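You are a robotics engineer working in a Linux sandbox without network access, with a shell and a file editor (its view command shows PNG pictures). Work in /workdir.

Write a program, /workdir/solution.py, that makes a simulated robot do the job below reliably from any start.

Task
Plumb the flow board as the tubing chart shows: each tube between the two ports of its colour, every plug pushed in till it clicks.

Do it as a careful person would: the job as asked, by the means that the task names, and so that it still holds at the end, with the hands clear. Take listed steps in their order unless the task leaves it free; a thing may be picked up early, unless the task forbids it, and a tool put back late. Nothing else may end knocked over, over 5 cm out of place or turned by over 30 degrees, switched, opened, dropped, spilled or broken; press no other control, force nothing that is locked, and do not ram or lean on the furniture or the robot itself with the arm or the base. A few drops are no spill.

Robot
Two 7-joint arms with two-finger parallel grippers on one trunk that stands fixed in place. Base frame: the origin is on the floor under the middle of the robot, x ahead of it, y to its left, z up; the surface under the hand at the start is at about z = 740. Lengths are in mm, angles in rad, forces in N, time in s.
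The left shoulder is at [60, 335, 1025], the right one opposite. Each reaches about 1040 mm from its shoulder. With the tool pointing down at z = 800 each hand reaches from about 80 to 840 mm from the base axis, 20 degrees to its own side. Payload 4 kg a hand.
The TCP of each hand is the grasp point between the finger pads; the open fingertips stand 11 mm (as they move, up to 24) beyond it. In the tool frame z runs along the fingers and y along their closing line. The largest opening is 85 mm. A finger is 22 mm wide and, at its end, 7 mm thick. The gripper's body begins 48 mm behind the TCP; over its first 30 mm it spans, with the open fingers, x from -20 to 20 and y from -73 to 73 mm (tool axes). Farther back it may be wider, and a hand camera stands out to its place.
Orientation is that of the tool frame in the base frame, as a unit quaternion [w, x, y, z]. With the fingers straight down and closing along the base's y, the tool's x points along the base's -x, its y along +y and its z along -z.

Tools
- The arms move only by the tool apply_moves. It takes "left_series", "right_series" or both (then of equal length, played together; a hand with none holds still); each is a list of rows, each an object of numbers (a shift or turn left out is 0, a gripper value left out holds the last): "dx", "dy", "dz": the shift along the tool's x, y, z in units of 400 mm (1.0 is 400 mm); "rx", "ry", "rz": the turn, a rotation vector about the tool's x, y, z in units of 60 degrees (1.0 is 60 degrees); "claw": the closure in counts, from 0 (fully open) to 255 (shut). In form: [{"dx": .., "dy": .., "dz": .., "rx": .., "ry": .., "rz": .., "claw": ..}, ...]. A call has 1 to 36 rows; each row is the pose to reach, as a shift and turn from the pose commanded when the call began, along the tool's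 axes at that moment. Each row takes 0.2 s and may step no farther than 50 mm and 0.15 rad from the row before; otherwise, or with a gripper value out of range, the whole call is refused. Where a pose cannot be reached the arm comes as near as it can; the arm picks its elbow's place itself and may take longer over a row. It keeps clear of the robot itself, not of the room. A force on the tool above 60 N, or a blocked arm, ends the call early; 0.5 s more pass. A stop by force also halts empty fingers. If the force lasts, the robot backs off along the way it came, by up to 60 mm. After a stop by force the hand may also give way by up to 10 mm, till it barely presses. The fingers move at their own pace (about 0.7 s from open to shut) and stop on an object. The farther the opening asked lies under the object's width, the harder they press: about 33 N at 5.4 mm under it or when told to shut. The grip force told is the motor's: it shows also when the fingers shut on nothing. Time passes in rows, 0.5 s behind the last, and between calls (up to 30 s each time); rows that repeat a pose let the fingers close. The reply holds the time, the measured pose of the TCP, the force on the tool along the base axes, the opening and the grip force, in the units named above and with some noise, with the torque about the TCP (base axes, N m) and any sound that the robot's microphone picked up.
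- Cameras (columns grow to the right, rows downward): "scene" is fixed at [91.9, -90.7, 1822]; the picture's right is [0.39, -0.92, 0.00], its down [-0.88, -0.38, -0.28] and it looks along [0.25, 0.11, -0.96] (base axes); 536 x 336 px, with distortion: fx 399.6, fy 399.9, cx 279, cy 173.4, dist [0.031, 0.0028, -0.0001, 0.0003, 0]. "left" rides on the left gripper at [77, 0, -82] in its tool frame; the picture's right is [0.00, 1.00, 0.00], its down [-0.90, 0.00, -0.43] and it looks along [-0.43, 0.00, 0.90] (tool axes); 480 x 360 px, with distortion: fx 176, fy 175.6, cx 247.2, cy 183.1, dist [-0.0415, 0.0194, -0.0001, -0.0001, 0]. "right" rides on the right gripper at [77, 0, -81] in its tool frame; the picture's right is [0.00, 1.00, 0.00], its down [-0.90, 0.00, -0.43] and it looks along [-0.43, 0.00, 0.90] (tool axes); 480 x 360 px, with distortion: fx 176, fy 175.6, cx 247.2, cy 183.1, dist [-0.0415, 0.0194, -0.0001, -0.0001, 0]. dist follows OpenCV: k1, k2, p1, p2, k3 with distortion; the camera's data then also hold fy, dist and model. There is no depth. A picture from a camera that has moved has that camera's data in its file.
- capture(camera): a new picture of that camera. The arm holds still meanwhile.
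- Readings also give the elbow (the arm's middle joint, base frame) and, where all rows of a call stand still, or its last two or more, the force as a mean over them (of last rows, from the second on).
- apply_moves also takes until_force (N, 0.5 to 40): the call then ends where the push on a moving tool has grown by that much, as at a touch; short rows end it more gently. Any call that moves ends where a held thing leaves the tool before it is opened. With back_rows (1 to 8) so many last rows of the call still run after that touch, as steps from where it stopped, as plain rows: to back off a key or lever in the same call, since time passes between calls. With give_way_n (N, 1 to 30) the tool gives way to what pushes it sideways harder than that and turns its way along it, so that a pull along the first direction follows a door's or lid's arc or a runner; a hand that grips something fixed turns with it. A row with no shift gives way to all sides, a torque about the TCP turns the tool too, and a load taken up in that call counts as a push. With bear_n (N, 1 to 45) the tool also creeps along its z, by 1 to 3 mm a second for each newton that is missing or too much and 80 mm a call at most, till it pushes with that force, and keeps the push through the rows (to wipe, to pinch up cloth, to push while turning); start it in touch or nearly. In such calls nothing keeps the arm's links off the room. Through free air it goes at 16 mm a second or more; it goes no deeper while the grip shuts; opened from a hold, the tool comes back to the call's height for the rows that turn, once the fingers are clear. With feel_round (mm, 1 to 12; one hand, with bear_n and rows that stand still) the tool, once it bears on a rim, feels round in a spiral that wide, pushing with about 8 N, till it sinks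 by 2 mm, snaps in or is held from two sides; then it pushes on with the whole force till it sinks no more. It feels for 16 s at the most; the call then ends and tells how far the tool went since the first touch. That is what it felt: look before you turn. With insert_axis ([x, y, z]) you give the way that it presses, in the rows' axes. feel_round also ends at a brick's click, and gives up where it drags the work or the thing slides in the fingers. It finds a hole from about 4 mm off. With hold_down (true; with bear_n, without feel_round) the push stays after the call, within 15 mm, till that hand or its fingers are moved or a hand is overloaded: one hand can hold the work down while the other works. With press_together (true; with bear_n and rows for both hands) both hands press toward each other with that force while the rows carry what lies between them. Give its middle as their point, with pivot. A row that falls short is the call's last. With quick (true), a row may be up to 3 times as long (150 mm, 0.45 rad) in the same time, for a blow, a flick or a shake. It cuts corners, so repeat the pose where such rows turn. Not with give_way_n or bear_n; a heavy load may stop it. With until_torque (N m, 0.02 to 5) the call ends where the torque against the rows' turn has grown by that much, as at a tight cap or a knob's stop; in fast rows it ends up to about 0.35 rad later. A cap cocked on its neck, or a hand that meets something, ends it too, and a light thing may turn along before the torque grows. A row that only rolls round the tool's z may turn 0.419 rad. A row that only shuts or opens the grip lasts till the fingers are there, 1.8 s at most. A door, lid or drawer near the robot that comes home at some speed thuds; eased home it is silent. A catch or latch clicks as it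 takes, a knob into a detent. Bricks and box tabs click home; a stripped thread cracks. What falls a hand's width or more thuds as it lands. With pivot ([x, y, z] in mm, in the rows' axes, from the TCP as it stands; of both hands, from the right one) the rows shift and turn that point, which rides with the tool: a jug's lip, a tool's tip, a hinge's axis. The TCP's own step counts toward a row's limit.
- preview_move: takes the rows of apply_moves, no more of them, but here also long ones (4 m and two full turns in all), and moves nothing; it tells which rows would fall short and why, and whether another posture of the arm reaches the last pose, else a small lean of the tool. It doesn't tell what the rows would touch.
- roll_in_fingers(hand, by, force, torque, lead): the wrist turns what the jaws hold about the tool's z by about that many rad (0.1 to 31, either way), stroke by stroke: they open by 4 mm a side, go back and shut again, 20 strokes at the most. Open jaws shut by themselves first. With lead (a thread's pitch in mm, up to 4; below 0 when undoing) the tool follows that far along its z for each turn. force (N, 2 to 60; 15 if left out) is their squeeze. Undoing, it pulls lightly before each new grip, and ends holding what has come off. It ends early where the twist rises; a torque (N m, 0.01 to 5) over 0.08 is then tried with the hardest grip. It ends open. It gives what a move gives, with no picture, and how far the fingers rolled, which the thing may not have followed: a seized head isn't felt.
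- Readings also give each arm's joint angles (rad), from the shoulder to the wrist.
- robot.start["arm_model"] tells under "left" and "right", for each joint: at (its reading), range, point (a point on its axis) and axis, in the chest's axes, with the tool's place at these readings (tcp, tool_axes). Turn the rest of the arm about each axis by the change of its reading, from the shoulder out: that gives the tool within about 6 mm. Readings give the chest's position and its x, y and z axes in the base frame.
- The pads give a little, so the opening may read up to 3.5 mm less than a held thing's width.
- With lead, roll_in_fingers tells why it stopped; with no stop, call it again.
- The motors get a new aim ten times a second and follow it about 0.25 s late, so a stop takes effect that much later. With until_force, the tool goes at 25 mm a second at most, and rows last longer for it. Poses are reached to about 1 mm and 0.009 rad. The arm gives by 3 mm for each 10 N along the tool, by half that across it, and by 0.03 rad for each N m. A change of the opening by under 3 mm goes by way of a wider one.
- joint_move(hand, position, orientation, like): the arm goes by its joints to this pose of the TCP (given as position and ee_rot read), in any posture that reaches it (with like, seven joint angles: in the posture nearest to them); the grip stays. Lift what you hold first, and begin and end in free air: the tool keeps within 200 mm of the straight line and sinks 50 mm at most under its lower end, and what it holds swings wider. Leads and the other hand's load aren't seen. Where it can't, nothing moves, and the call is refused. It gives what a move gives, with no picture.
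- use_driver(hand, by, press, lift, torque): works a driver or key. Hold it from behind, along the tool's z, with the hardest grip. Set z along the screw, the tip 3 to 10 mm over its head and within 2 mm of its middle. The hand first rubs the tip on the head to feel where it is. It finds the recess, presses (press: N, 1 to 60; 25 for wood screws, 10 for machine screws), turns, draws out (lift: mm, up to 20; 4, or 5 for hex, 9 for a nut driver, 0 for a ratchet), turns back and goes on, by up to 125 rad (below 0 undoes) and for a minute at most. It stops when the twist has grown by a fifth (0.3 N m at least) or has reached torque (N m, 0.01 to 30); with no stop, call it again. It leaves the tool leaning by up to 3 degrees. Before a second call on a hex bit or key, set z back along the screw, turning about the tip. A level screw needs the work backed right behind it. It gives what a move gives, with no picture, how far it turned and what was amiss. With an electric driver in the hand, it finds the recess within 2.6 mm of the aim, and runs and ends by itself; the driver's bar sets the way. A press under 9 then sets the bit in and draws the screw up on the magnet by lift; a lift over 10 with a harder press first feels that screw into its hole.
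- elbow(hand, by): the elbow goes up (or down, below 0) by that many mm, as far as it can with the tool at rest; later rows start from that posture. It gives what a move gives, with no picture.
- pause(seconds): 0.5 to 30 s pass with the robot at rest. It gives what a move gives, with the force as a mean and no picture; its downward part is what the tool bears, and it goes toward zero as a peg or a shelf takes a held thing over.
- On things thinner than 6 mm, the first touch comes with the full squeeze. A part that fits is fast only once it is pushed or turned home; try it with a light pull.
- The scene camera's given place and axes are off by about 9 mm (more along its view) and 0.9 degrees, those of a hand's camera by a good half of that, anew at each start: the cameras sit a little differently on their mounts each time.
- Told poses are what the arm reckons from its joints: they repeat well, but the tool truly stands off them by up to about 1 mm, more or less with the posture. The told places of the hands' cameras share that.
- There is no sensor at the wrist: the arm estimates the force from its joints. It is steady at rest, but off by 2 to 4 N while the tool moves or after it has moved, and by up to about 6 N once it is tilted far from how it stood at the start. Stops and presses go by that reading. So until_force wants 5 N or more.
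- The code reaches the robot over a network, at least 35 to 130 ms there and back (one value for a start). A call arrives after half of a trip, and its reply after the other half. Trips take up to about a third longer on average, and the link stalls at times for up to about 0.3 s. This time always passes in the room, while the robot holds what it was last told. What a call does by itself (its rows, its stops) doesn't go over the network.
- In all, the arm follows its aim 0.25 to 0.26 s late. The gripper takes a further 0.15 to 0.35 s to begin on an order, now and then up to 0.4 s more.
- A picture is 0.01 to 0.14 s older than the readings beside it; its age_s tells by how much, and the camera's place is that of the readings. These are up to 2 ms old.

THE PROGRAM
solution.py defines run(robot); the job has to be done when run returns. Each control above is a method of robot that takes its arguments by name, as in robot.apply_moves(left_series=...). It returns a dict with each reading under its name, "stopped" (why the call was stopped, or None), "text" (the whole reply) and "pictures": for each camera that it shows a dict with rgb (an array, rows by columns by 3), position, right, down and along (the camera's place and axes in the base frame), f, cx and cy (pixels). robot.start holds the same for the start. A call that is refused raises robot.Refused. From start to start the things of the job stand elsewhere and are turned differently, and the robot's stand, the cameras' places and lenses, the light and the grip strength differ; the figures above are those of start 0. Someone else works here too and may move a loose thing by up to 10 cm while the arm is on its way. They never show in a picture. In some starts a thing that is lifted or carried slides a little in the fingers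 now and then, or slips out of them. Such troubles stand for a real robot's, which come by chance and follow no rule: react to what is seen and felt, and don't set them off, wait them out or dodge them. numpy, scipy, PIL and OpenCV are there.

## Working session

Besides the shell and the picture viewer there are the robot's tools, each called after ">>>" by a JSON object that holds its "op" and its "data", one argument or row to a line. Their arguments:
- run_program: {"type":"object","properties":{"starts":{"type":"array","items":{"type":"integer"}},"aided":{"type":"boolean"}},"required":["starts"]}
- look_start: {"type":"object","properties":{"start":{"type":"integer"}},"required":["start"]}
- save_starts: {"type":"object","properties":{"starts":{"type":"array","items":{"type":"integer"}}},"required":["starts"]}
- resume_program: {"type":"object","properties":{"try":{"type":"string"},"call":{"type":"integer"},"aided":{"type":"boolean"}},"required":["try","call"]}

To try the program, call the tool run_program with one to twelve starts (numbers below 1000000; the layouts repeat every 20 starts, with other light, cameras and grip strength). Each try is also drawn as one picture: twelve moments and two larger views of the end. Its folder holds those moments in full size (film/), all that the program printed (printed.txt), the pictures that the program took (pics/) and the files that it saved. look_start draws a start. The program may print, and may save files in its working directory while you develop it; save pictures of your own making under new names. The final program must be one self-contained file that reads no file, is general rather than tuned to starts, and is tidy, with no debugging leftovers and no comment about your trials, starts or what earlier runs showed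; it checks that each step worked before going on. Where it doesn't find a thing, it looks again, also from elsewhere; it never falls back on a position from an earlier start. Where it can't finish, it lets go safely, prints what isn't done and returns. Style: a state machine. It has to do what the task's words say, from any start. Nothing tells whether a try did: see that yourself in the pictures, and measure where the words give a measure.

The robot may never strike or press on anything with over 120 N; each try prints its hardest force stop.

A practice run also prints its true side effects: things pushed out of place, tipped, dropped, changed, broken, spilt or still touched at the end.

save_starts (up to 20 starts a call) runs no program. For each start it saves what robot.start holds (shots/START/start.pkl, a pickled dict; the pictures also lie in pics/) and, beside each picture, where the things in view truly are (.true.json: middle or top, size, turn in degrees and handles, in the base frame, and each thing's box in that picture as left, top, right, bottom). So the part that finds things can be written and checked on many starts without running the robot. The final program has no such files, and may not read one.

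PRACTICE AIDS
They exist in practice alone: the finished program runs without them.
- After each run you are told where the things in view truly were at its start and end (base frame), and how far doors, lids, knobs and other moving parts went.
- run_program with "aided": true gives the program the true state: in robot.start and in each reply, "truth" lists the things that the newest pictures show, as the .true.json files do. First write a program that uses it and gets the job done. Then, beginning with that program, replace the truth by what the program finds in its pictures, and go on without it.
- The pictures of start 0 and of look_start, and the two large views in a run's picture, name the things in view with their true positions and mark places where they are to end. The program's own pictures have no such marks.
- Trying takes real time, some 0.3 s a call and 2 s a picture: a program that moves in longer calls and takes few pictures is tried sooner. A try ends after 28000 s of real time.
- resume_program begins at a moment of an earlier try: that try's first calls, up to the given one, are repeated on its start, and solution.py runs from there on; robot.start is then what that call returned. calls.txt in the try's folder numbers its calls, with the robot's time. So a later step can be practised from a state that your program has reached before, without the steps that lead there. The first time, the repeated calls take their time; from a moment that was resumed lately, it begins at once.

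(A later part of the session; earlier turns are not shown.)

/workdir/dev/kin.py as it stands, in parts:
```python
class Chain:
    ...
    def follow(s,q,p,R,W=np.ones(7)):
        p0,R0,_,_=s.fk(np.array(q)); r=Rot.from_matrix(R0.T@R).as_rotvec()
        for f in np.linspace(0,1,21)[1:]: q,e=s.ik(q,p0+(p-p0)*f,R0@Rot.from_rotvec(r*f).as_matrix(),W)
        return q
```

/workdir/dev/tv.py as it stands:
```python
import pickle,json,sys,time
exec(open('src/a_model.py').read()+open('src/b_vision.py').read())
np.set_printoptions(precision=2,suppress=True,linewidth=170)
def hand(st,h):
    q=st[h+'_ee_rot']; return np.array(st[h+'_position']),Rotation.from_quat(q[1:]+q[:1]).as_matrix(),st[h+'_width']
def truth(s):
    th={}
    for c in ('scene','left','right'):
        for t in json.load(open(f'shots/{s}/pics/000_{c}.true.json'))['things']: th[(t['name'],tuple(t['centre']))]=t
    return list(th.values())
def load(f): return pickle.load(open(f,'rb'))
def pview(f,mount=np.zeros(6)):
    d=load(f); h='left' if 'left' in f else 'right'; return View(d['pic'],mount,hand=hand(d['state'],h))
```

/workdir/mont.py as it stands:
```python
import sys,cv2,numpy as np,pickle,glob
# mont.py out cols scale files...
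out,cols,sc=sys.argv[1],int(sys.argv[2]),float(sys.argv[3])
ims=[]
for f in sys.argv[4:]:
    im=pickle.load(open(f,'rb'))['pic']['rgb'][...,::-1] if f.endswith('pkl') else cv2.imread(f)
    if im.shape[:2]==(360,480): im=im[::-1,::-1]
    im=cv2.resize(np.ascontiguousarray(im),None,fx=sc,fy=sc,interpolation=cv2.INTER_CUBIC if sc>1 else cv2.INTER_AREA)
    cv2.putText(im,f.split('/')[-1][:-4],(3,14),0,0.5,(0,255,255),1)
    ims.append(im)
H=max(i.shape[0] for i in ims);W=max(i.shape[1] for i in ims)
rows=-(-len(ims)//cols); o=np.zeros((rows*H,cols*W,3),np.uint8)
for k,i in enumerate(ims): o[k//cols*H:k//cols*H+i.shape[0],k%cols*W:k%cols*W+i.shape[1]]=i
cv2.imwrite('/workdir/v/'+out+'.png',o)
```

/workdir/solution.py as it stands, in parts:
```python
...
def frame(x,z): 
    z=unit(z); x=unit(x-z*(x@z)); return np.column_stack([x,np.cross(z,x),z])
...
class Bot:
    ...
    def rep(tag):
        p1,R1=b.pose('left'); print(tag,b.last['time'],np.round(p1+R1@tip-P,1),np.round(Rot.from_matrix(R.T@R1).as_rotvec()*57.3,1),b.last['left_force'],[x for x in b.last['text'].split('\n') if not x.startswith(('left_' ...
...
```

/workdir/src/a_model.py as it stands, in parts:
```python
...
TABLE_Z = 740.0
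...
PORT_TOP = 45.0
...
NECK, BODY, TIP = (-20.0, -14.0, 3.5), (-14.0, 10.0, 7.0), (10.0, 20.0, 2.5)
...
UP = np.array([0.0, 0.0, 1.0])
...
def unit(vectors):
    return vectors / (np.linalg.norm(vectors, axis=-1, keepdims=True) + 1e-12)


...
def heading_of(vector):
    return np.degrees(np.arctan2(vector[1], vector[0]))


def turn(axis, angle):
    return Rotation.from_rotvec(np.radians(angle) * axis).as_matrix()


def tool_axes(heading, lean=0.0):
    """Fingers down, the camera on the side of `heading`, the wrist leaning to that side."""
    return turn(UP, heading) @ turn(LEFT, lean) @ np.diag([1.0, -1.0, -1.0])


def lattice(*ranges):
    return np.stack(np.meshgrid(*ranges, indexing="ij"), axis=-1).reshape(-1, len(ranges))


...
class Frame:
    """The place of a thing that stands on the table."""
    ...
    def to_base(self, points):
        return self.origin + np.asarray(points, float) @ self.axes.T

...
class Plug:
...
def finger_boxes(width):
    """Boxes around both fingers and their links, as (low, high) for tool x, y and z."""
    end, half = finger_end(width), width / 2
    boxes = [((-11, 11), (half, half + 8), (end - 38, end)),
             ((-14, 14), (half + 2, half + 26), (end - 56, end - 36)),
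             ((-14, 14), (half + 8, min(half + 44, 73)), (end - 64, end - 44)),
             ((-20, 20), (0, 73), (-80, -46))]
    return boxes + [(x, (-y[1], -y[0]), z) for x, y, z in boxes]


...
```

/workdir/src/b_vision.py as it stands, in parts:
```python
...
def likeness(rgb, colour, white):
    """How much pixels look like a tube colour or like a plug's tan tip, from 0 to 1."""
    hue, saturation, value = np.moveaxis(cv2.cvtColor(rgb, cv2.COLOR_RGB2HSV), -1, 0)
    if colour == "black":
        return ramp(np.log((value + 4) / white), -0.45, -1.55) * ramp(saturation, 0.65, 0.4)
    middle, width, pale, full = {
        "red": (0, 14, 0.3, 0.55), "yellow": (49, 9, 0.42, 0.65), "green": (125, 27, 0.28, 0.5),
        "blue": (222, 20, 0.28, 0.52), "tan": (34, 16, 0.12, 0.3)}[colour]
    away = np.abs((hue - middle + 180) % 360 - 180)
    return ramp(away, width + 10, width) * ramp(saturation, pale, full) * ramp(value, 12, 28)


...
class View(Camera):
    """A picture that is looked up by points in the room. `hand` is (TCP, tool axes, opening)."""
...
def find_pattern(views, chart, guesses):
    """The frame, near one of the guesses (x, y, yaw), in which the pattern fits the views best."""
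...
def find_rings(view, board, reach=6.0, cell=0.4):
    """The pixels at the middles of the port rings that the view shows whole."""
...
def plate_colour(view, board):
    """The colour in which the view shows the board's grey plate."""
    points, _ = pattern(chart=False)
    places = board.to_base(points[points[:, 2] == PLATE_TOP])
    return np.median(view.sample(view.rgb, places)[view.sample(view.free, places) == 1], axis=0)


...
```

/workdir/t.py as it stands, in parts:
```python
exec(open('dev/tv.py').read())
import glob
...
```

```bash
cd /workdir; cat > src/c_robot.py <<'E'


# ---------------------------------------------------------------- the robot

OPEN, SHUT = 85.0, 0.0
ROW_SHIFT, ROW_TURN, ROWS_PER_CALL = 42.0, 7.5, 22
SHOULDER = np.array([60.0, 335.0, 1025.0])
ELBOW_UP = [0.0, 0.3, 0.0, 1.5, 0.0, 1.35, 0.0]


class Setback(Exception):
    """A step didn't work out."""


def pose(place, heading, lean=0.0, point=(0, 0, 0)):
    """The pose (TCP, heading, lean) that brings a point of the tool frame to `place`."""
    return np.array([*(place - tool_axes(heading, lean) @ point), heading, lean])


def shifted(goal, shift):
    return goal + np.append(shift, (0, 0))


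class Hand:
    """One arm's readings, its camera's calibration and what it holds."""

    def __init__(self, name, side):
        self.name, self.side = name, side
        self.heading = 0.0
        self.mount, self.gains = np.zeros(6), np.ones(3)
        self.board = None  # the board's frame as this arm reckons it
        self.plug = None  # the held plug, in the tool frame
        self.ready = False  # whether that plug is held so that it can be pushed in

    def read(self, reply):
        if f"{self.name}_position" not in reply:
            return
        self.position, self.force = (np.array(reply[f"{self.name}_{key}"]) for key in ("position", "force"))
        self.axes = Rotation.from_quat(np.roll(reply[f"{self.name}_ee_rot"], -1)).as_matrix()
        self.width = reply[f"{self.name}_width"]
        self.heading += wrapped(heading_of(self.axes[:, 1]) + 90 - self.heading)
        self.lean = np.degrees(np.arctan2(-self.axes[2, 0], -self.axes[2, 2]))
        if not self.on_plug:
            self.plug, self.ready = None, False

    @property
    def pose(self):
        return pose(self.position, self.heading, self.lean)

    @property
    def on_plug(self):
        return -3.5 < self.width - 2 * BODY[2] < 1.5

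    @property
    def tip(self):
        return self.position + self.axes @ self.plug.tip

    def bearing(self, place):
        """The heading from this arm's shoulder to a place."""
        return heading_of(place - SHOULDER * (1, self.side, 1))

    def row(self, goal, width):
        """The row of apply_moves that leads from here to a pose."""
        shift = (goal[:3] - self.position) @ self.axes / 400
        twist = Rotation.from_matrix(self.axes.T @ tool_axes(*goal[3:])).as_rotvec(degrees=True) / 60
        row = dict(zip(("dx", "dy", "dz", "rx", "ry", "rz"), map(float, (*shift, *twist))))
        return row if width is None else {**row, "claw": claw(width)}


def claw(width):
    return round(255 * (1 - width / OPEN))


class Rig:
    """The robot's controls, in poses of the base frame."""

    def __init__(self, robot):
        self.robot = robot
        self.hands = (Hand("left", 1), Hand("right", -1))
        self.heard = ""
        for hand in self.hands:
            hand.read(robot.start)

    def other(self, hand):
        return self.hands[hand is self.hands[0]]

    def call(self, control, **arguments):
        try:
            reply = getattr(self.robot, control)(**arguments)
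        except self.robot.Refused as refusal:
            raise Setback(f"{control} was refused: {refusal}") from refusal
        self.heard += f" {reply.get('heard') or ''}".rstrip()
        for hand in self.hands:
            hand.read(reply)
        return reply

    def look(self, hand):
        picture = self.call("capture", camera=hand.name)["pictures"][hand.name]
        return View(picture, hand.mount, hand.gains, (hand.position, hand.axes, hand.width))

    def move(self, *legs, widths=None, step=ROW_SHIFT, hold=0, touching=False, **options):
        """Go through the legs, each {hand: pose}; unless `touching`, the hands have to arrive."""
        rows = [{hand: hand.pose for leg in legs for hand in leg}]
        holders = [hand for hand in rows[0] if hand.plug]
        for leg in legs:
            start = rows[-1]
            ways = {hand: leg.get(hand, start[hand]) - start[hand] for hand in start}
            count = 1 + int(max(max(np.linalg.norm(way[:3]) / step, np.linalg.norm(way[3:]) / ROW_TURN)
                                for way in ways.values()))
            rows += [{hand: start[hand] + ways[hand] * (k + 1) / count for hand in start} for k in range(count)]
        rows = rows[1:] + rows[-1:] * hold
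        for first in range(0, len(rows), ROWS_PER_CALL):
            part = rows[first:first + ROWS_PER_CALL]
            series = {f"{hand.name}_series": [hand.row(row[hand], (widths or {}).get(hand)) for row in part]
                      for hand in part[0]}
            reply = self.call("apply_moves", **series, **options)
            for hand, goal in part[-1].items():
                if hand in holders and not hand.plug:
                    raise Setback(f"the plug slipped out of the {hand.name} hand")
                if not touching and (reply["stopped"] or np.abs(hand.pose - goal).max() > 8):
                    raise Setback(f"the {hand.name} hand didn't arrive: {reply['stopped'] or 'out of reach'}")

    def nudge(self, hand, shift, **options):
        """Shift the hand's aim, whether or not the hand can follow."""
        self.move({hand: shifted(hand.pose, shift)}, touching=True, **options)

    def grip(self, hand, width):
        self.call("apply_moves", **{f"{hand.name}_series": [{"claw": claw(width)}]})

    def take(self, hand, plug):
        """Shut the hand on a plug; the pads centre it and turn it into their plane."""
        flat = np.array([1, 0, 1])
        held = Plug((plug.middle - hand.position) @ hand.axes * flat, unit(plug.axis @ hand.axes * flat))
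        self.grip(hand, SHUT)
        if not hand.on_plug:
            raise Setback(f"the {hand.name} hand shut to {hand.width} mm, not on a plug")
        hand.plug = held

    def straighten(self, hand, place):
        """Bring the hand to a place by its joints, so that the elbow is up and the wrist unwound."""
        quaternion = np.roll(Rotation.from_matrix(tool_axes(0)).as_quat(), 1)
        self.call("joint_move", hand=hand.name, position=place.tolist(),
                  orientation=quaternion.tolist(), like=ELBOW_UP)
        hand.heading = wrapped(hand.heading)
E
python - <<'E'
import re
s=open('/workdir/src/a_model.py').read()
s=s.replace('''def turn(axis, angle):''','''def wrapped(angle):
    return (angle + 180) % 360 - 180


def turn(axis, angle):''')
s=s.replace('''    boxes = [((-11, 11), (half, half + 8), (end - 38, end)),''','''    boxes = [((-11, 11), (half - 0.5, half + 10), (end - 38, end)),''')
open('/workdir/src/a_model.py','w').write(s)
s=open('/workdir/src/b_vision.py').read()
s=s.replace("np.abs((hue - middle + 180) % 360 - 180)","np.abs(wrapped(hue - middle))")
open('/workdir/src/b_vision.py','w').write(s)
E
cat > dev/log.py <<'E'


# ---- dev logging
import pickle as _pk, time as _tm
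_LOG=open('log.txt','w'); _T0=_tm.time(); _ST={}; _N=[0]; _CAPS={}
def say(*a):
    with np.printoptions(precision=2,suppress=True,linewidth=200): print('   #',*a,file=_LOG,flush=True)
_call=Rig.call
def _logged(self,control,**kw):
    if not _ST: _ST.update({k:v for k,v in self.robot.start.items() if k!='pictures'})
    _N[0]+=1
    try: rep=_call(self,control,**kw)
    except Setback as e:
        print(_N[0],'REFUSED',e,file=_LOG,flush=True); raise
    _ST.update({k:v for k,v in rep.items() if k!='pictures'})
    head='%d t%.1f r%.0f %s'%(_N[0],_ST['time'],_tm.time()-_T0,control.replace('apply_',''))
    if control=='capture':
        c=kw['camera']; pic=rep['pictures'][c]; h=[x for x in self.hands if x.name==c]
        name='c%03d_%s'%(_N[0],c)
        d=dict(pic={k:v for k,v in pic.items() if k!='rgb'},png=cv2.imencode('.png',pic['rgb'][...,::-1])[1],state={k:v for k,v in _ST.items() if k!='arm_model'})
        if h: d.update(mount=h[0].mount,gains=h[0].gains,board=h[0].board and (*h[0].board.origin,h[0].board.yaw),plug=h[0].plug and (h[0].plug.middle,h[0].plug.axis))
        j=_JOB[0]; d.update(colour=getattr(j,'colour',None),chart=j.chart and (*j.chart.origin,j.chart.yaw),step=_JOB[1])
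        _pk.dump(d,open(name+'.pkl','wb')); print(head,name,file=_LOG,flush=True)
    else:
        hs=[h for h in self.hands if h.name+'_series' in kw or kw.get('hand')==h.name]
        extra=[x for x in rep['text'].split('\n') if not x.startswith(('left_','right_','chest','time','left joints','right joints'))]
        opts={k:v for k,v in kw.items() if k in('until_force','bear_n','feel_round','seconds')}
        print(head,*['| %s %s h%.0f l%.0f F%s w%.1f g%.0f q%s'%(h.name[0].upper(),h.position.tolist(),h.heading,h.lean,np.round(h.force).astype(int).tolist(),h.width,_ST[h.name+'_grasp_force'],np.round(_ST[h.name+'_joint angles'],1).tolist()) for h in hs],opts or '',extra or '',file=_LOG,flush=True)
    return rep
Rig.call=_logged
_JOB=[None,None]
def _snap(job):
    def fr(f): return f and (*f.origin,f.yaw)
    def enc(v):
        if isinstance(v,Frame): return ('F',fr(v))
        if isinstance(v,Plug): return ('P',(v.middle,v.axis,v.score))
        if isinstance(v,Hand): return ('H',v.name)
        if isinstance(v,list): return ('L',[enc(x) for x in v])
        return ('V',v)
    return dict(job={k:enc(v) for k,v in vars(job).items() if k not in('rig','hands')},hands=[{k:enc(v) for k,v in vars(h).items()} for h in job.rig.hands])
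def _restore(job,snap):
    def dec(e):
        t,v=e
        return Frame(*v) if t=='F' else Plug(*v) if t=='P' else job.rig.hands[v=='right'] if t=='H' else [dec(x) for x in v] if t=='L' else v
    for k,e in snap['job'].items(): setattr(job,k,dec(e))
    for h,d in zip(job.rig.hands,snap['hands']):
        for k,e in d.items(): setattr(h,k,dec(e))
_SNAPS={}
_step=Job.step
def _lstep(self,state):
    _JOB[:]=self,state.name
    if _RESUME and not _SNAPS:
        import base64
        snap=_pk.loads(base64.b64decode(_RESUME)); _restore(self,snap); state=State[snap['state']]; _N[0]=snap['n']; _JOB[1]=state.name
    _SNAPS[_N[0]]=dict(_snap(self),state=state.name,n=_N[0]); _pk.dump(_SNAPS,open('snaps.pkl','wb'))
    print('==',state.name,getattr(self,'colour',None),'after call',_N[0],file=_LOG,flush=True)
    if _STOP(self,state): return State.DONE
    return _step(self,state)
Job.step=_lstep
_print=print
def print(*a,**k):
    if 'file' not in k: _print('!!',*a,file=_LOG,flush=True)
    _print(*a,**k)
E
cat > mk.py <<'E'
"""mk.py final | dev [stop-expr] [run call]"""
import sys,re,pickle,base64
src=''.join(open(f'/workdir/src/{n}.py').read() for n in('a_model','b_vision','c_robot','d_job'))
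if sys.argv[1]=='final':
    src=re.sub(r'(?m)^ *say\(.*\n','',src)
else:
    stop=sys.argv[2] if len(sys.argv)>2 else 'False'; res=None
    if len(sys.argv)>3: res=base64.b64encode(pickle.dumps(pickle.load(open(sys.argv[3]+'/snaps.pkl','rb'))[int(sys.argv[4])])).decode()
    src+=open('/workdir/dev/log.py').read()+f'_RESUME={res!r}\n_STOP=lambda job,state: {stop}\n'
compile(src,'solution.py','exec'); open('/workdir/solution.py','w').write(src)
E
cat > src/d_job.py <<'E'


# ---------------------------------------------------------------- the job

PARK_Z, PARK_ASIDE = 1070.0, 290.0
CATCH_Z = 950.0
# A plug that is ready to be pushed in: its place between the pads, and its slant to the fingers.
READY_POINT, READY_LEAN = np.array([3.6, 0.0, 20.2]), 30.0
SETBACKS_PER_TUBE = 8


class State(Enum):
    FIND_BOARD = auto()
    CALIBRATE = auto()
    READ_CHART = auto()
    CHOOSE_TUBE = auto()
    PICK_UP = auto()
    CATCH = auto()
    SWAP = auto()
    PLUG_IN = auto()
    UNPLUG = auto()
    RECOVER = auto()
    CHECK = auto()
    FINISH = auto()
    DONE = auto()


class Job:
    """The state machine: each state is the method of its name, which returns the next state."""

    def __init__(self, robot):
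        self.rig = Rig(robot)
        self.hands = self.rig.hands
        self.board = self.chart = self.routes = self.colour = None
        self.seated = set()
        self.setbacks = {}

    def step(self, state):
        try:
            return getattr(self, state.name.lower())()
        except Setback as setback:
            print(f"{state.name.lower()} ({self.colour}): {setback}")
            return State.DONE

    def next_for_tube(self):
        """The state that brings the tube in work on, from how its two plugs are now."""
        seated = len(self.seated.intersection(self.routes[self.colour]))
        held = sum(hand.plug is not None for hand in self.hands)
        if seated == 2:
            return State.CHOOSE_TUBE
        if seated + sum(hand.ready for hand in self.hands) == 2:
            return State.PLUG_IN
        return State.UNPLUG if seated else (State.PICK_UP, State.CATCH, State.SWAP)[held]

    # -- getting to know the place

    def parking(self, hand):
        return np.array([self.board.origin[0], self.board.origin[1] + hand.side * PARK_ASIDE, PARK_Z])

    def park(self, *hands):
        up = {hand: shifted(hand.pose, UP * max(0, 1000 - hand.position[2])) for hand in hands}
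        self.rig.move(up, {hand: pose(self.parking(hand), 0) for hand in hands})

    def find_board(self):
        rig = self.rig
        pictures = rig.robot.start["pictures"]
        views = [View(pictures["scene"])]
        views += [View(pictures[hand.name], hand=(hand.position, hand.axes, hand.width)) for hand in self.hands]
        guesses = lattice(np.arange(240, 621, 20), np.arange(-300, 301, 20), np.arange(-120, -59, 12))
        self.board, quality = find_pattern(views, False, guesses)
        say("board", self.board.origin, self.board.yaw, quality)
        rig.move({hand: shifted(hand.pose, UP * (PARK_Z - hand.position[2])) for hand in self.hands})
        for hand in self.hands:
            rig.straighten(hand, self.parking(hand))
        return State.CALIBRATE

    def calibrate(self):
        for hand in self.hands:
            sightings, colours = [], []
            for heading, lean, distance, aside in ((0, 0, 200, 0), (-50, 0, 130, 0), (35, 25, 110, 0),
                                                   (65, 30, 70, -70), (100, 30, 90, 20), (65, 5, 70, 60)):
                target = self.board.to_base([-hand.side * aside, 0, 0])
                target[2] = TABLE_Z + PORT_TOP
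                self.rig.move({hand: pose(target, hand.side * heading, lean, (30, 0, distance))}, hold=2)
                view = self.rig.look(hand)
                seen, quality = find_pattern([view], False, [(*self.board.origin[:2], self.board.yaw)])
                rings = find_rings(view, seen)
                say("view", seen.origin, seen.yaw, quality, len(rings))
                if len(rings) >= 3:
                    sightings.append((view.picture, rings))
                    colours.append(plate_colour(view, seen))
            self.park(hand)
            if len(sightings) < 4:
                raise Setback(f"the {hand.name} camera doesn't see the ports")
            hand.board, hand.mount, error = calibrate(sightings, self.board)
            grey = np.median(colours, axis=0)
            hand.gains = hand.gains * grey.mean() / grey
            say("calibrated", hand.board.origin, hand.board.yaw, hand.mount[:3], np.degrees(hand.mount[3:]), error, grey)
            self.board = hand.board
        return State.READ_CHART

    def read_chart(self):
        x, y, _ = self.board.origin
        guesses = lattice(x + np.arange(110, 360, 20), y + np.arange(-300, 301, 20), np.arange(-126, -53, 12))
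        for aside, hand in itertools.product((0, 130), self.hands):
            self.rig.move({hand: pose(np.array([x + 70, y + hand.side * aside, 1050]), 0, -48)}, hold=1)
            view = self.rig.look(hand)
            self.park(hand)
            self.chart, quality = find_pattern([view], True, guesses)
            self.routes = read_chart(view, self.chart)
            say("chart", self.chart.origin, self.chart.yaw, quality, self.routes)
            if self.routes:
                for hand in self.hands:
                    self.rig.look(hand)
                return State.CHOOSE_TUBE
        raise Setback("the chart can't be read")

    def choose_tube(self):
        return State.DONE


def run(robot):
    job = Job(robot)
    state = State.FIND_BOARD
    while state is not State.DONE:
        state = job.step(state)
E
python mk.py dev
```

```text
(no output)
```

>>> {"op": "run_program", "data": {
  "starts": [3,14,16,12],
  "aided": true
}}

```text
start 3: the program ran to its end; ended at 61 s after 34 calls; force stops 0; side effects: none; picture: runs/009_start3/film.png
truly, at the start (base frame, mm): red tube middle [410.0, -332.0, 743.0]; red tube plug middle [312.0, -330.0, 747.0], turned 107.0 degrees; red tube plug middle [333.0, -392.0, 747.0], turned 106.0 degrees; yellow tube middle [472.0, -330.0, 743.0]; yellow tube plug middle [486.0, -173.0, 747.0], turned -8.0 degrees; yellow tube plug middle [456.0, -488.0, 747.0], turned -4.0 degrees; blue tube middle [452.0, -465.0, 746.0]; blue tube plug middle [400.0, -421.0, 747.0], turned 89.0 degrees; blue tube plug middle [401.0, -487.0, 747.0], turned 88.0 degrees; green tube middle [447.0, 288.0, 743.0]; green tube plug middle [364.0, 340.0, 747.0], turned 76.0 degrees; green tube plug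 middle [350.0, 275.0, 747.0], turned 76.0 degrees; black tube middle [443.0, 189.0, 743.0]; black tube plug middle [346.0, 198.0, 747.0], turned 102.0 degrees; black tube plug middle [362.0, 134.0, 747.0], turned 103.0 degrees; flow board middle [335.0, -108.0, 762.0], turned -95.0 degrees
truly, at the end (base frame, mm): red tube middle [410.0, -332.0, 743.0]; red tube plug middle [312.0, -330.0, 747.0], turned 107.0 degrees; red tube plug middle [333.0, -392.0, 747.0], turned 106.0 degrees; yellow tube middle [472.0, -330.0, 743.0]; yellow tube plug middle [486.0, -173.0, 747.0], turned -8.0 degrees; yellow tube plug middle [456.0, -488.0, 747.0], turned -4.0 degrees; blue tube middle [452.0, -465.0, 746.0]; blue tube plug middle [400.0, -421.0, 747.0], turned 89.0 degrees; blue tube plug middle [401.0, -487.0, 747.0], turned 88.0 degrees; green tube middle [447.0, 288.0, 743.0]; green tube plug middle [364.0, 340.0, 747.0], turned 76.0 degrees; green tube plug middle [350.0, 275.0, 747.0], turned 76.0 degrees; black tube middle [443.0, 189.0, 743.0]; black tube plug middle [346.0, 198.0, 747.0], turned 102.0 degrees; black tube plug middle [362.0, 134.0, 747.0], turned 103.0 degrees; flow board middle [335.0, -108.0, 762.0], turned -95.0 degrees

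start 14: the program ran to its end; ended at 61 s after 34 calls; force stops 0; side effects: none; picture: runs/009_start14/film.png
truly, at the start (base frame, mm): red tube middle [329.0, -314.0, 742.0]; red tube plug middle [243.0, -271.0, 747.0], turned 83.0 degrees; red tube plug middle [235.0, -336.0, 747.0], turned 83.0 degrees; yellow tube middle [498.0, -268.0, 743.0]; yellow tube plug middle [491.0, -110.0, 747.0], turned -3.0 degrees; yellow tube plug middle [504.0, -426.0, 747.0], turned -89.0 degrees; blue tube middle [491.0, -329.0, 744.0]; blue tube plug middle [397.0, -304.0, 747.0], turned -92.0 degrees; blue tube plug middle [402.0, -370.0, 747.0], turned -72.0 degrees; green tube middle [425.0, 362.0, 743.0]; green tube plug middle [328.0, 365.0, 747.0], turned 106.0 degrees; green tube plug middle [348.0, 302.0, 747.0], turned 106.0 degrees; black tube middle [400.0, 224.0, 743.0]; black tube plug middle [306.0, 249.0, 747.0], turned 93.0 degrees; black tube plug middle [311.0, 183.0, 747.0], turned 93.0 degrees; tubing chart middle [646.0, -66.0, 873.0], turned -92.0 degrees
truly, at the end (base frame, mm): red tube middle [329.0, -314.0, 742.0]; red tube plug middle [243.0, -271.0, 747.0], turned 83.0 degrees; red tube plug middle [235.0, -336.0, 747.0], turned 83.0 degrees; yellow tube middle [498.0, -268.0, 743.0]; yellow tube plug middle [491.0, -110.0, 747.0], turned -3.0 degrees; yellow tube plug middle [504.0, -426.0, 747.0], turned -89.0 degrees; blue tube middle [491.0, -329.0, 744.0]; blue tube plug middle [397.0, -304.0, 747.0], turned -92.0 degrees; blue tube plug middle [402.0, -370.0, 747.0], turned -72.0 degrees; green tube middle [425.0, 362.0, 743.0]; green tube plug middle [328.0, 365.0, 747.0], turned 106.0 degrees; green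 tube plug middle [348.0, 302.0, 747.0], turned 106.0 degrees; black tube middle [400.0, 224.0, 743.0]; black tube plug middle [306.0, 249.0, 747.0], turned 93.0 degrees; black tube plug middle [311.0, 183.0, 747.0], turned 93.0 degrees; flow board middle [360.0, -62.0, 762.0], turned -91.0 degrees

start 16: the program ran to its end; ended at 63 s after 34 calls; force stops 0; side effects: none; picture: runs/009_start16/film.png
truly, at the start (base frame, mm): red tube middle [517.0, -343.0, 743.0]; red tube plug middle [420.0, -350.0, 747.0], turned 111.0 degrees; red tube plug middle [446.0, -410.0, 747.0], turned 111.0 degrees; yellow tube middle [620.0, -378.0, 743.0]; yellow tube plug middle [593.0, -223.0, 747.0], turned 7.0 degrees; yellow tube plug middle [648.0, -534.0, 747.0], turned -173.0 degrees; blue tube middle [481.0, -487.0, 743.0]; blue tube plug middle [383.0, -482.0, 747.0], turned 105.0 degrees; blue tube plug middle [402.0, -546.0, 747.0], turned 105.0 degrees; green tube middle [508.0, 294.0, 743.0]; green tube plug middle [411.0, 284.0, 747.0], turned 113.0 degrees; green tube plug middle [439.0, 224.0, 747.0], turned 113.0 degrees; black tube middle [444.0, 95.0, 743.0]; black tube plug middle [387.0, 174.0, 747.0], turned 52.0 degrees; black tube plug middle [350.0, 120.0, 747.0], turned 57.0 degrees; flow board middle [455.0, -110.0, 763.0], turned -93.0 degrees
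truly, at the end (base frame, mm): red tube middle [517.0, -343.0, 743.0]; red tube plug middle [420.0, -350.0, 747.0], turned 111.0 degrees; red tube plug middle [446.0, -410.0, 747.0], turned 111.0 degrees; yellow tube middle [620.0, -378.0, 743.0]; yellow tube plug middle [593.0, -223.0, 747.0], turned 7.0 degrees; yellow tube plug middle [648.0, -534.0, 747.0], turned -173.0 degrees; blue tube middle [481.0, -487.0, 743.0]; blue tube plug middle [383.0, -482.0, 747.0], turned 105.0 degrees; blue tube plug middle [402.0, -546.0, 747.0], turned 105.0 degrees; green tube middle [508.0, 294.0, 743.0]; green tube plug middle [411.0, 284.0, 747.0], turned 113.0 degrees; green tube plug middle [439.0, 224.0, 747.0], turned 113.0 degrees; black tube middle [444.0, 95.0, 743.0]; black tube plug middle [387.0, 174.0, 747.0], turned 52.0 degrees; black tube plug middle [350.0, 120.0, 747.0], turned 57.0 degrees; flow board middle [455.0, -110.0, 763.0], turned -93.0 degrees

start 12: the program ran to its end; ended at 62 s after 34 calls; force stops 0; side effects: none; picture: runs/009_start12/film.png
truly, at the start (base frame, mm): red tube middle [535.0, -188.0, 743.0]; red tube plug middle [437.0, -179.0, 747.0], turned 103.0 degrees; red tube plug middle [454.0, -243.0, 747.0], turned 103.0 degrees; yellow tube middle [579.0, -250.0, 743.0]; yellow tube plug middle [627.0, -100.0, 747.0], turned -21.0 degrees; yellow tube plug middle [531.0, -401.0, 747.0], turned 156.0 degrees; blue tube middle [636.0, -306.0, 745.0]; blue tube plug middle [550.0, -267.0, 747.0], turned 84.0 degrees; blue tube plug middle [541.0, -321.0, 748.0], turned 169.0 degrees; green tube middle [640.0, 383.0, 743.0]; green tube plug middle [572.0, 453.0, 747.0], turned 62.0 degrees;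 green tube plug middle [543.0, 394.0, 747.0], turned 62.0 degrees; black tube middle [520.0, 263.0, 743.0]; black tube plug middle [448.0, 330.0, 747.0], turned 64.0 degrees; black tube plug middle [422.0, 269.0, 747.0], turned 65.0 degrees; flow board middle [479.0, 36.0, 762.0], turned -87.0 degrees
truly, at the end (base frame, mm): red tube middle [535.0, -188.0, 743.0]; red tube plug middle [437.0, -179.0, 747.0], turned 103.0 degrees; red tube plug middle [454.0, -243.0, 747.0], turned 103.0 degrees; yellow tube middle [579.0, -250.0, 743.0]; yellow tube plug middle [627.0, -100.0, 747.0], turned -21.0 degrees; yellow tube plug middle [531.0, -401.0, 747.0], turned 156.0 degrees; blue tube middle [636.0, -306.0, 745.0]; blue tube plug middle [550.0, -267.0, 747.0], turned 84.0 degrees; blue tube plug middle [541.0, -321.0, 748.0], turned 169.0 degrees; green tube middle [640.0, 383.0, 743.0]; green tube plug middle [572.0, 453.0, 747.0], turned 62.0 degrees; green tube plug middle [543.0, 394.0, 747.0], turned 62.0 degrees; black tube middle [520.0, 263.0, 743.0]; black tube plug middle [448.0, 330.0, 747.0], turned 64.0 degrees; black tube plug middle [422.0, 269.0, 747.0], turned 65.0 degrees; flow board middle [479.0, 36.0, 762.0], turned -87.0 degrees
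```

```bash
cd /workdir; ls runs; for r in $(ls -d runs/* | tail -4); do echo $r; grep -E "#|!!|REF|joint_move|reach" $r/log.txt | cut -c1-330; tail -1 $r/log.txt; tail -2 $r/log.txt | head -1| cut -c1-40; done
```

```text
002_start2
003_start7
004_start7
005_start7
006_start7
007_start7
009_start12
009_start14
009_start16
009_start3
runs/009_start12
   # board [475.46  32.28 734.53] -87.2639738669008 0.7226385304999137
2 t9.7 r7 joint_move | L [475.5, 321.9, 1070.5] h-0 l0 F[1, 0, 0] w85.3 g0 q[0.0, 0.3, 0.0, 1.5, -0.0, 1.4, -0.0]  
3 t18.1 r12 joint_move | R [475.6, -257.4, 1070.4] h-360 l0 F[0, 0, 0] w85.3 g0 q[0.1, 0.3, -0.1, 1.5, 0.0, 1.4, -0.2]  
   # view [478.37  37.32 737.52] -86.71537522119036 0.8743691195954685 7
   # view [480.31  38.11 738.02] -86.76667029225149 0.863522122347322 6
   # view [476.69  35.5  737.68] -87.19072300918069 0.7464353154362487 6
   # view [471.4   28.98 734.03] -85.51175783424233 0.35414261094050536 2
   # view [479.92  32.23 736.53] -86.94218454583151 0.7236188096555954 6
   # view [478.75  35.97 738.46] -86.28045517348832 0.808339685884692 6
   # calibrated [479.2   36.47 740.22] -87.37035680806723 [ 2.    1.57 -3.48] [ 0.29 -0.09 -0.17] 0.02098539557481871 [169.32 156.59 145.56]
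   # view [476.39  32.35 735.47] -86.21299376088447 0.8598595163152312 7
   # view [479.45  31.56 736.99] -86.22866429774763 0.8628743356118802 5
   # view [471.42  36.14 734.14] -87.18367957624123 0.7907538123615774 7
   # view [473.7   39.83 735.04] -86.94675017544509 0.46105777020146704 5
   # view [478.24  42.93 732.54] -86.99685293219153 0.7087748307108855 5
   # view [475.9   37.6  732.42] -85.6411683280974 0.7643114285915777 6
   # calibrated [478.24  34.95 740.31] -87.13064795540488 [-0.8  -1.53 -6.31] [-0.29 -0.32  0.04] 0.02156953796672667 [137.73 136.66 134.25]
   # chart [702.84   8.17 748.11] -93.57777019385715 0.7178909366138392 {'red': ['pump', 'injector 1'], 'yellow': ['injector 2', 'injector 3'], 'green': ['column out', 'cell in'], 'blue': ['injector 4', 'column in'], 'black': ['cell out', 'waste']}
== CHOOSE_TUBE None after call 34
34 t61.2 r52 capture c034_right
runs/009_start14
   # board [362.49 -63.58 733.58] -91.34809929094106 0.5641839596924431
2 t10.5 r7 joint_move | L [362.3, 226.4, 1070.1] h-0 l-0 F[1, -1, 0] w85.0 g0 q[0.3, 0.0, -0.0, 1.8, 0.0, 1.4, -0.3]  
3 t18.6 r12 joint_move | R [363.0, -353.6, 1069.5] h-360 l-0 F[-1, 0, 1] w85.0 g0 q[-0.0, -0.0, 0.0, 1.8, 0.0, 1.4, 0.1]  
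   # view [359.83 -63.81 737.98] -90.92191657949677 0.7313284434949417 7
   # view [359.65 -63.19 737.55] -91.22857624838265 0.7332643626169882 7
   # view [362.12 -63.52 739.16] -89.99337358928035 0.6684186650482207 5
   # view [353.87 -70.75 734.65] -90.1625901683109 0.3606185189737908 2
   # view [362.17 -65.63 738.51] -91.381671650063 0.6323300127154492 6
   # view [361.29 -63.85 739.91] -90.32961897719224 0.682891474022269 7
   # calibrated [361.28 -62.72 740.6 ] -91.43962719848652 [ 1.56 -0.04 -0.81] [ 0.28 -0.32 -0.2 ] 0.0276902061246318 [133.67 139.09 137.46]
   # view [361.34 -67.12 736.18] -90.59615885305932 0.7514244827393861 7
   # view [364.3  -65.52 735.96] -90.77541544342279 0.7787266760066821 6
   # view [355.05 -66.78 735.37] -91.46386446422008 0.7229923768820049 7
   # view [354.74 -64.1  736.61] -91.36448441137797 0.41993909464964063 5
   # view [354.43 -58.96 733.45] -91.65230795791355 0.6346990142661143 3
   # view [352.53 -63.4  733.06] -90.31452039561923 0.6770482261053166 4
   # calibrated [360.38 -61.47 739.77] -91.32194444349881 [-4.68  1.1  -1.22] [ 0.02 -0.12 -0.12] 0.026909979540803874 [117.81 117.6  109.62]
   # chart [552.24 -63.89 746.11] -91.95937116207648 0.7878451559274132 {'red': ['pump', 'injector 1'], 'yellow': ['injector 2', 'injector 3'], 'green': ['column out', 'cell in'], 'blue': ['injector 4', 'column in'], 'black': ['cell out', 'waste']}
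== CHOOSE_TUBE None after call 34
34 t60.6 r51 capture c034_right
runs/009_start16
   # board [ 461.17 -114.91  732.86] -92.86823975421703 0.5740832285341447
2 t10.2 r7 joint_move | L [461.2, 175.1, 1069.8] h-0 l-0 F[1, -1, -1] w85.2 g0 q[0.4, 0.3, 0.0, 1.4, -0.0, 1.4, -0.4]  
3 t18.4 r12 joint_move | R [461.1, -404.9, 1069.9] h0 l0 F[0, 1, 0] w85.2 g0 q[-0.2, 0.2, 0.0, 1.5, -0.0, 1.4, 0.2]  
   # view [ 445.79 -111.86  742.51] -92.86557080742145 0.775278568626768 7
   # view [ 448.51 -104.1   739.77] -92.55310052467972 0.767104913041799 6
   # view [ 451.78 -115.35  744.11] -91.50312941199124 0.7011470955254245 6
   # view [ 447.79 -125.36  739.31] -91.66051826848084 0.3803140549558207 2
   # view [ 459.65 -118.96  744.04] -92.91596512012406 0.6546309387514953 6
   # view [ 454.36 -119.24  742.07] -91.87783289536453 0.7454441783092823 7
   # calibrated [ 456.1  -110.02  740.46] -92.55127946945667 [-2.32 -9.73 -3.27] [-0.18  0.33 -0.26] 0.024821747461629684 [140.06 142.41 135.38]
   # view [ 450.14 -108.77  732.31] -93.20070524515022 0.7875051110215107 7
   # view [ 452.48 -110.42  728.78] -91.74447382239559 0.7725122096127685 6
   # view [ 449.69 -104.44  730.58] -92.71864449365734 0.7478512231831096 7
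   # view [ 452.97 -101.5   730.77] -92.55003427529476 0.4760463868088552 5
   # view [ 458.41 -101.22  728.09] -92.99561698817341 0.6284854044933397 3
   # view [ 454.22 -106.36  727.38] -92.32649015214422 0.703149139081967 4
   # calibrated [ 455.31 -109.12  740.41] -92.53918321422422 [ 1.64  3.42 -9.76] [ 0.32  0.13 -0.06] 0.018039755179849237 [128.43 131.02 128.38]
   # chart [633.88 -90.36 746.7 ] -93.82492942391512 0.7609146078661707 {'red': ['pump', 'injector 1'], 'yellow': ['injector 2', 'injector 3'], 'green': ['column out', 'cell in'], 'blue': ['injector 4', 'column in'], 'black': ['cell out', 'waste']}
== CHOOSE_TUBE None after call 34
34 t62.4 r52 capture c034_right
runs/009_start3
   # board [ 334.15 -111.37  739.02] -95.09013143926462 0.6630319004258433
2 t10.4 r7 joint_move | L [334.2, 178.4, 1069.8] h-0 l-0 F[0, 0, 1] w85.3 g0 q[0.6, 0.0, 0.1, 1.8, -0.0, 1.4, -0.5]  
3 t17.4 r11 joint_move | R [333.9, -401.4, 1069.4] h-360 l-0 F[1, -2, 1] w85.3 g0 q[-0.2, -0.1, 0.1, 1.8, 0.0, 1.4, 0.3]  
   # view [ 327.79 -108.03  739.57] -95.34597022300449 0.8051854922462418 7
   # view [ 332.05 -105.78  735.04] -94.60138351393934 0.7925247813375813 7
   # view [ 330.51 -109.93  738.87] -94.3264679209875 0.7232253154976048 6
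   # view [ 325.75 -119.25  733.85] -92.97158691968211 0.3567857367039623 2
   # view [ 335.93 -113.58  738.65] -94.12472624764327 0.6820223654528245 6
   # view [ 333.03 -111.55  739.06] -93.60945619174512 0.7662062465586964 7
   # calibrated [ 334.42 -108.02  740.14] -94.7795131839109 [ 0.4  -1.09 -3.1 ] [0.34 0.09 0.11] 0.031046162823940904 [145.12 146.4  137.62]
   # view [ 331.59 -109.16  734.57] -94.9498825334622 0.8114533168033927 7
   # view [ 332.47 -108.88  733.77] -94.54532361617868 0.7949656221027234 6
   # view [ 330.16 -108.05  733.72] -94.7386675676289 0.7745061543401849 7
   # view [ 329.98 -104.63  731.5 ] -94.95015000783228 0.4844560904149852 5
   # view [ 333.36 -103.34  729.3 ] -94.85192981438753 0.6790108172611714 4
   # view [ 332.29 -109.86  728.96] -94.9361853148228 0.7080884995435266 3
   # calibrated [ 333.91 -108.39  740.37] -94.57622396242381 [-1.48  3.14 -6.63] [-0.06  0.28  0.27] 0.020105141130997595 [136.96 138.22 131.21]
   # chart [ 545.42 -140.58  746.81] -80.57136772060531 0.7544998308664207 {'red': ['pump', 'injector 1'], 'yellow': ['injector 2', 'injector 3'], 'green': ['column out', 'cell in'], 'blue': ['injector 4', 'column in'], 'black': ['cell out', 'waste']}
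== CHOOSE_TUBE None after call 34
34 t60.0 r51 capture c034_right
```

```bash
cd /workdir; python - <<'E'
s=open('mont.py').read()
s=s.replace("im=pickle.load(open(f,'rb'))['pic']['rgb'][...,::-1] if f.endswith('pkl') else cv2.imread(f)","d=pickle.load(open(f,'rb')) if f.endswith('pkl') else None\n    im=cv2.imread(f) if d is None else cv2.imdecode(d['png'],1) if 'png' in d else d['pic']['rgb'][...,::-1]")
s=s.replace("f.split('/')[-1][:-4]","f.replace('runs/','').replace('_start','s')[:-4]")
open('mont.py','w').write(s)
s=open('dev/tv.py').read()
s=s[:s.index('def load')]+'''def load(f):
    d=pickle.load(open(f,'rb'))
    if 'png' in d: d['pic']['rgb']=cv2.imdecode(d['png'],1)[...,::-1].copy()
    return d
def pview(f,mount=None):
    d=load(f); h='left' if 'left' in f else 'right'
    v=View(d['pic'],d.get('mount',np.zeros(6)) if mount is None else mount,d.get('gains',np.ones(3)),hand=hand(d['state'],h)); v.d=d; v.hand=hand(d['state'],h)
    v.board=d.get('board') and Frame(*d['board']); v.chart=d.get('chart') and Frame(*d['chart']); v.truth=d['state'].get('truth',[]); v.name=f
    return v
def tplugs(v,col): return [np.array(t['centre']) for t in v.truth if t['name']==col+' tube plug']
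import glob
'''
open('dev/tv.py','w').write(s)
E
python mont.py a 4 1 runs/009_start16/c0{05,07,09,11,13,15,24,26,31,33,34}*.pkl runs/009_start12/c03*.pkl runs/009_start14/c03[34]*.pkl
```

```text
(no output)
```

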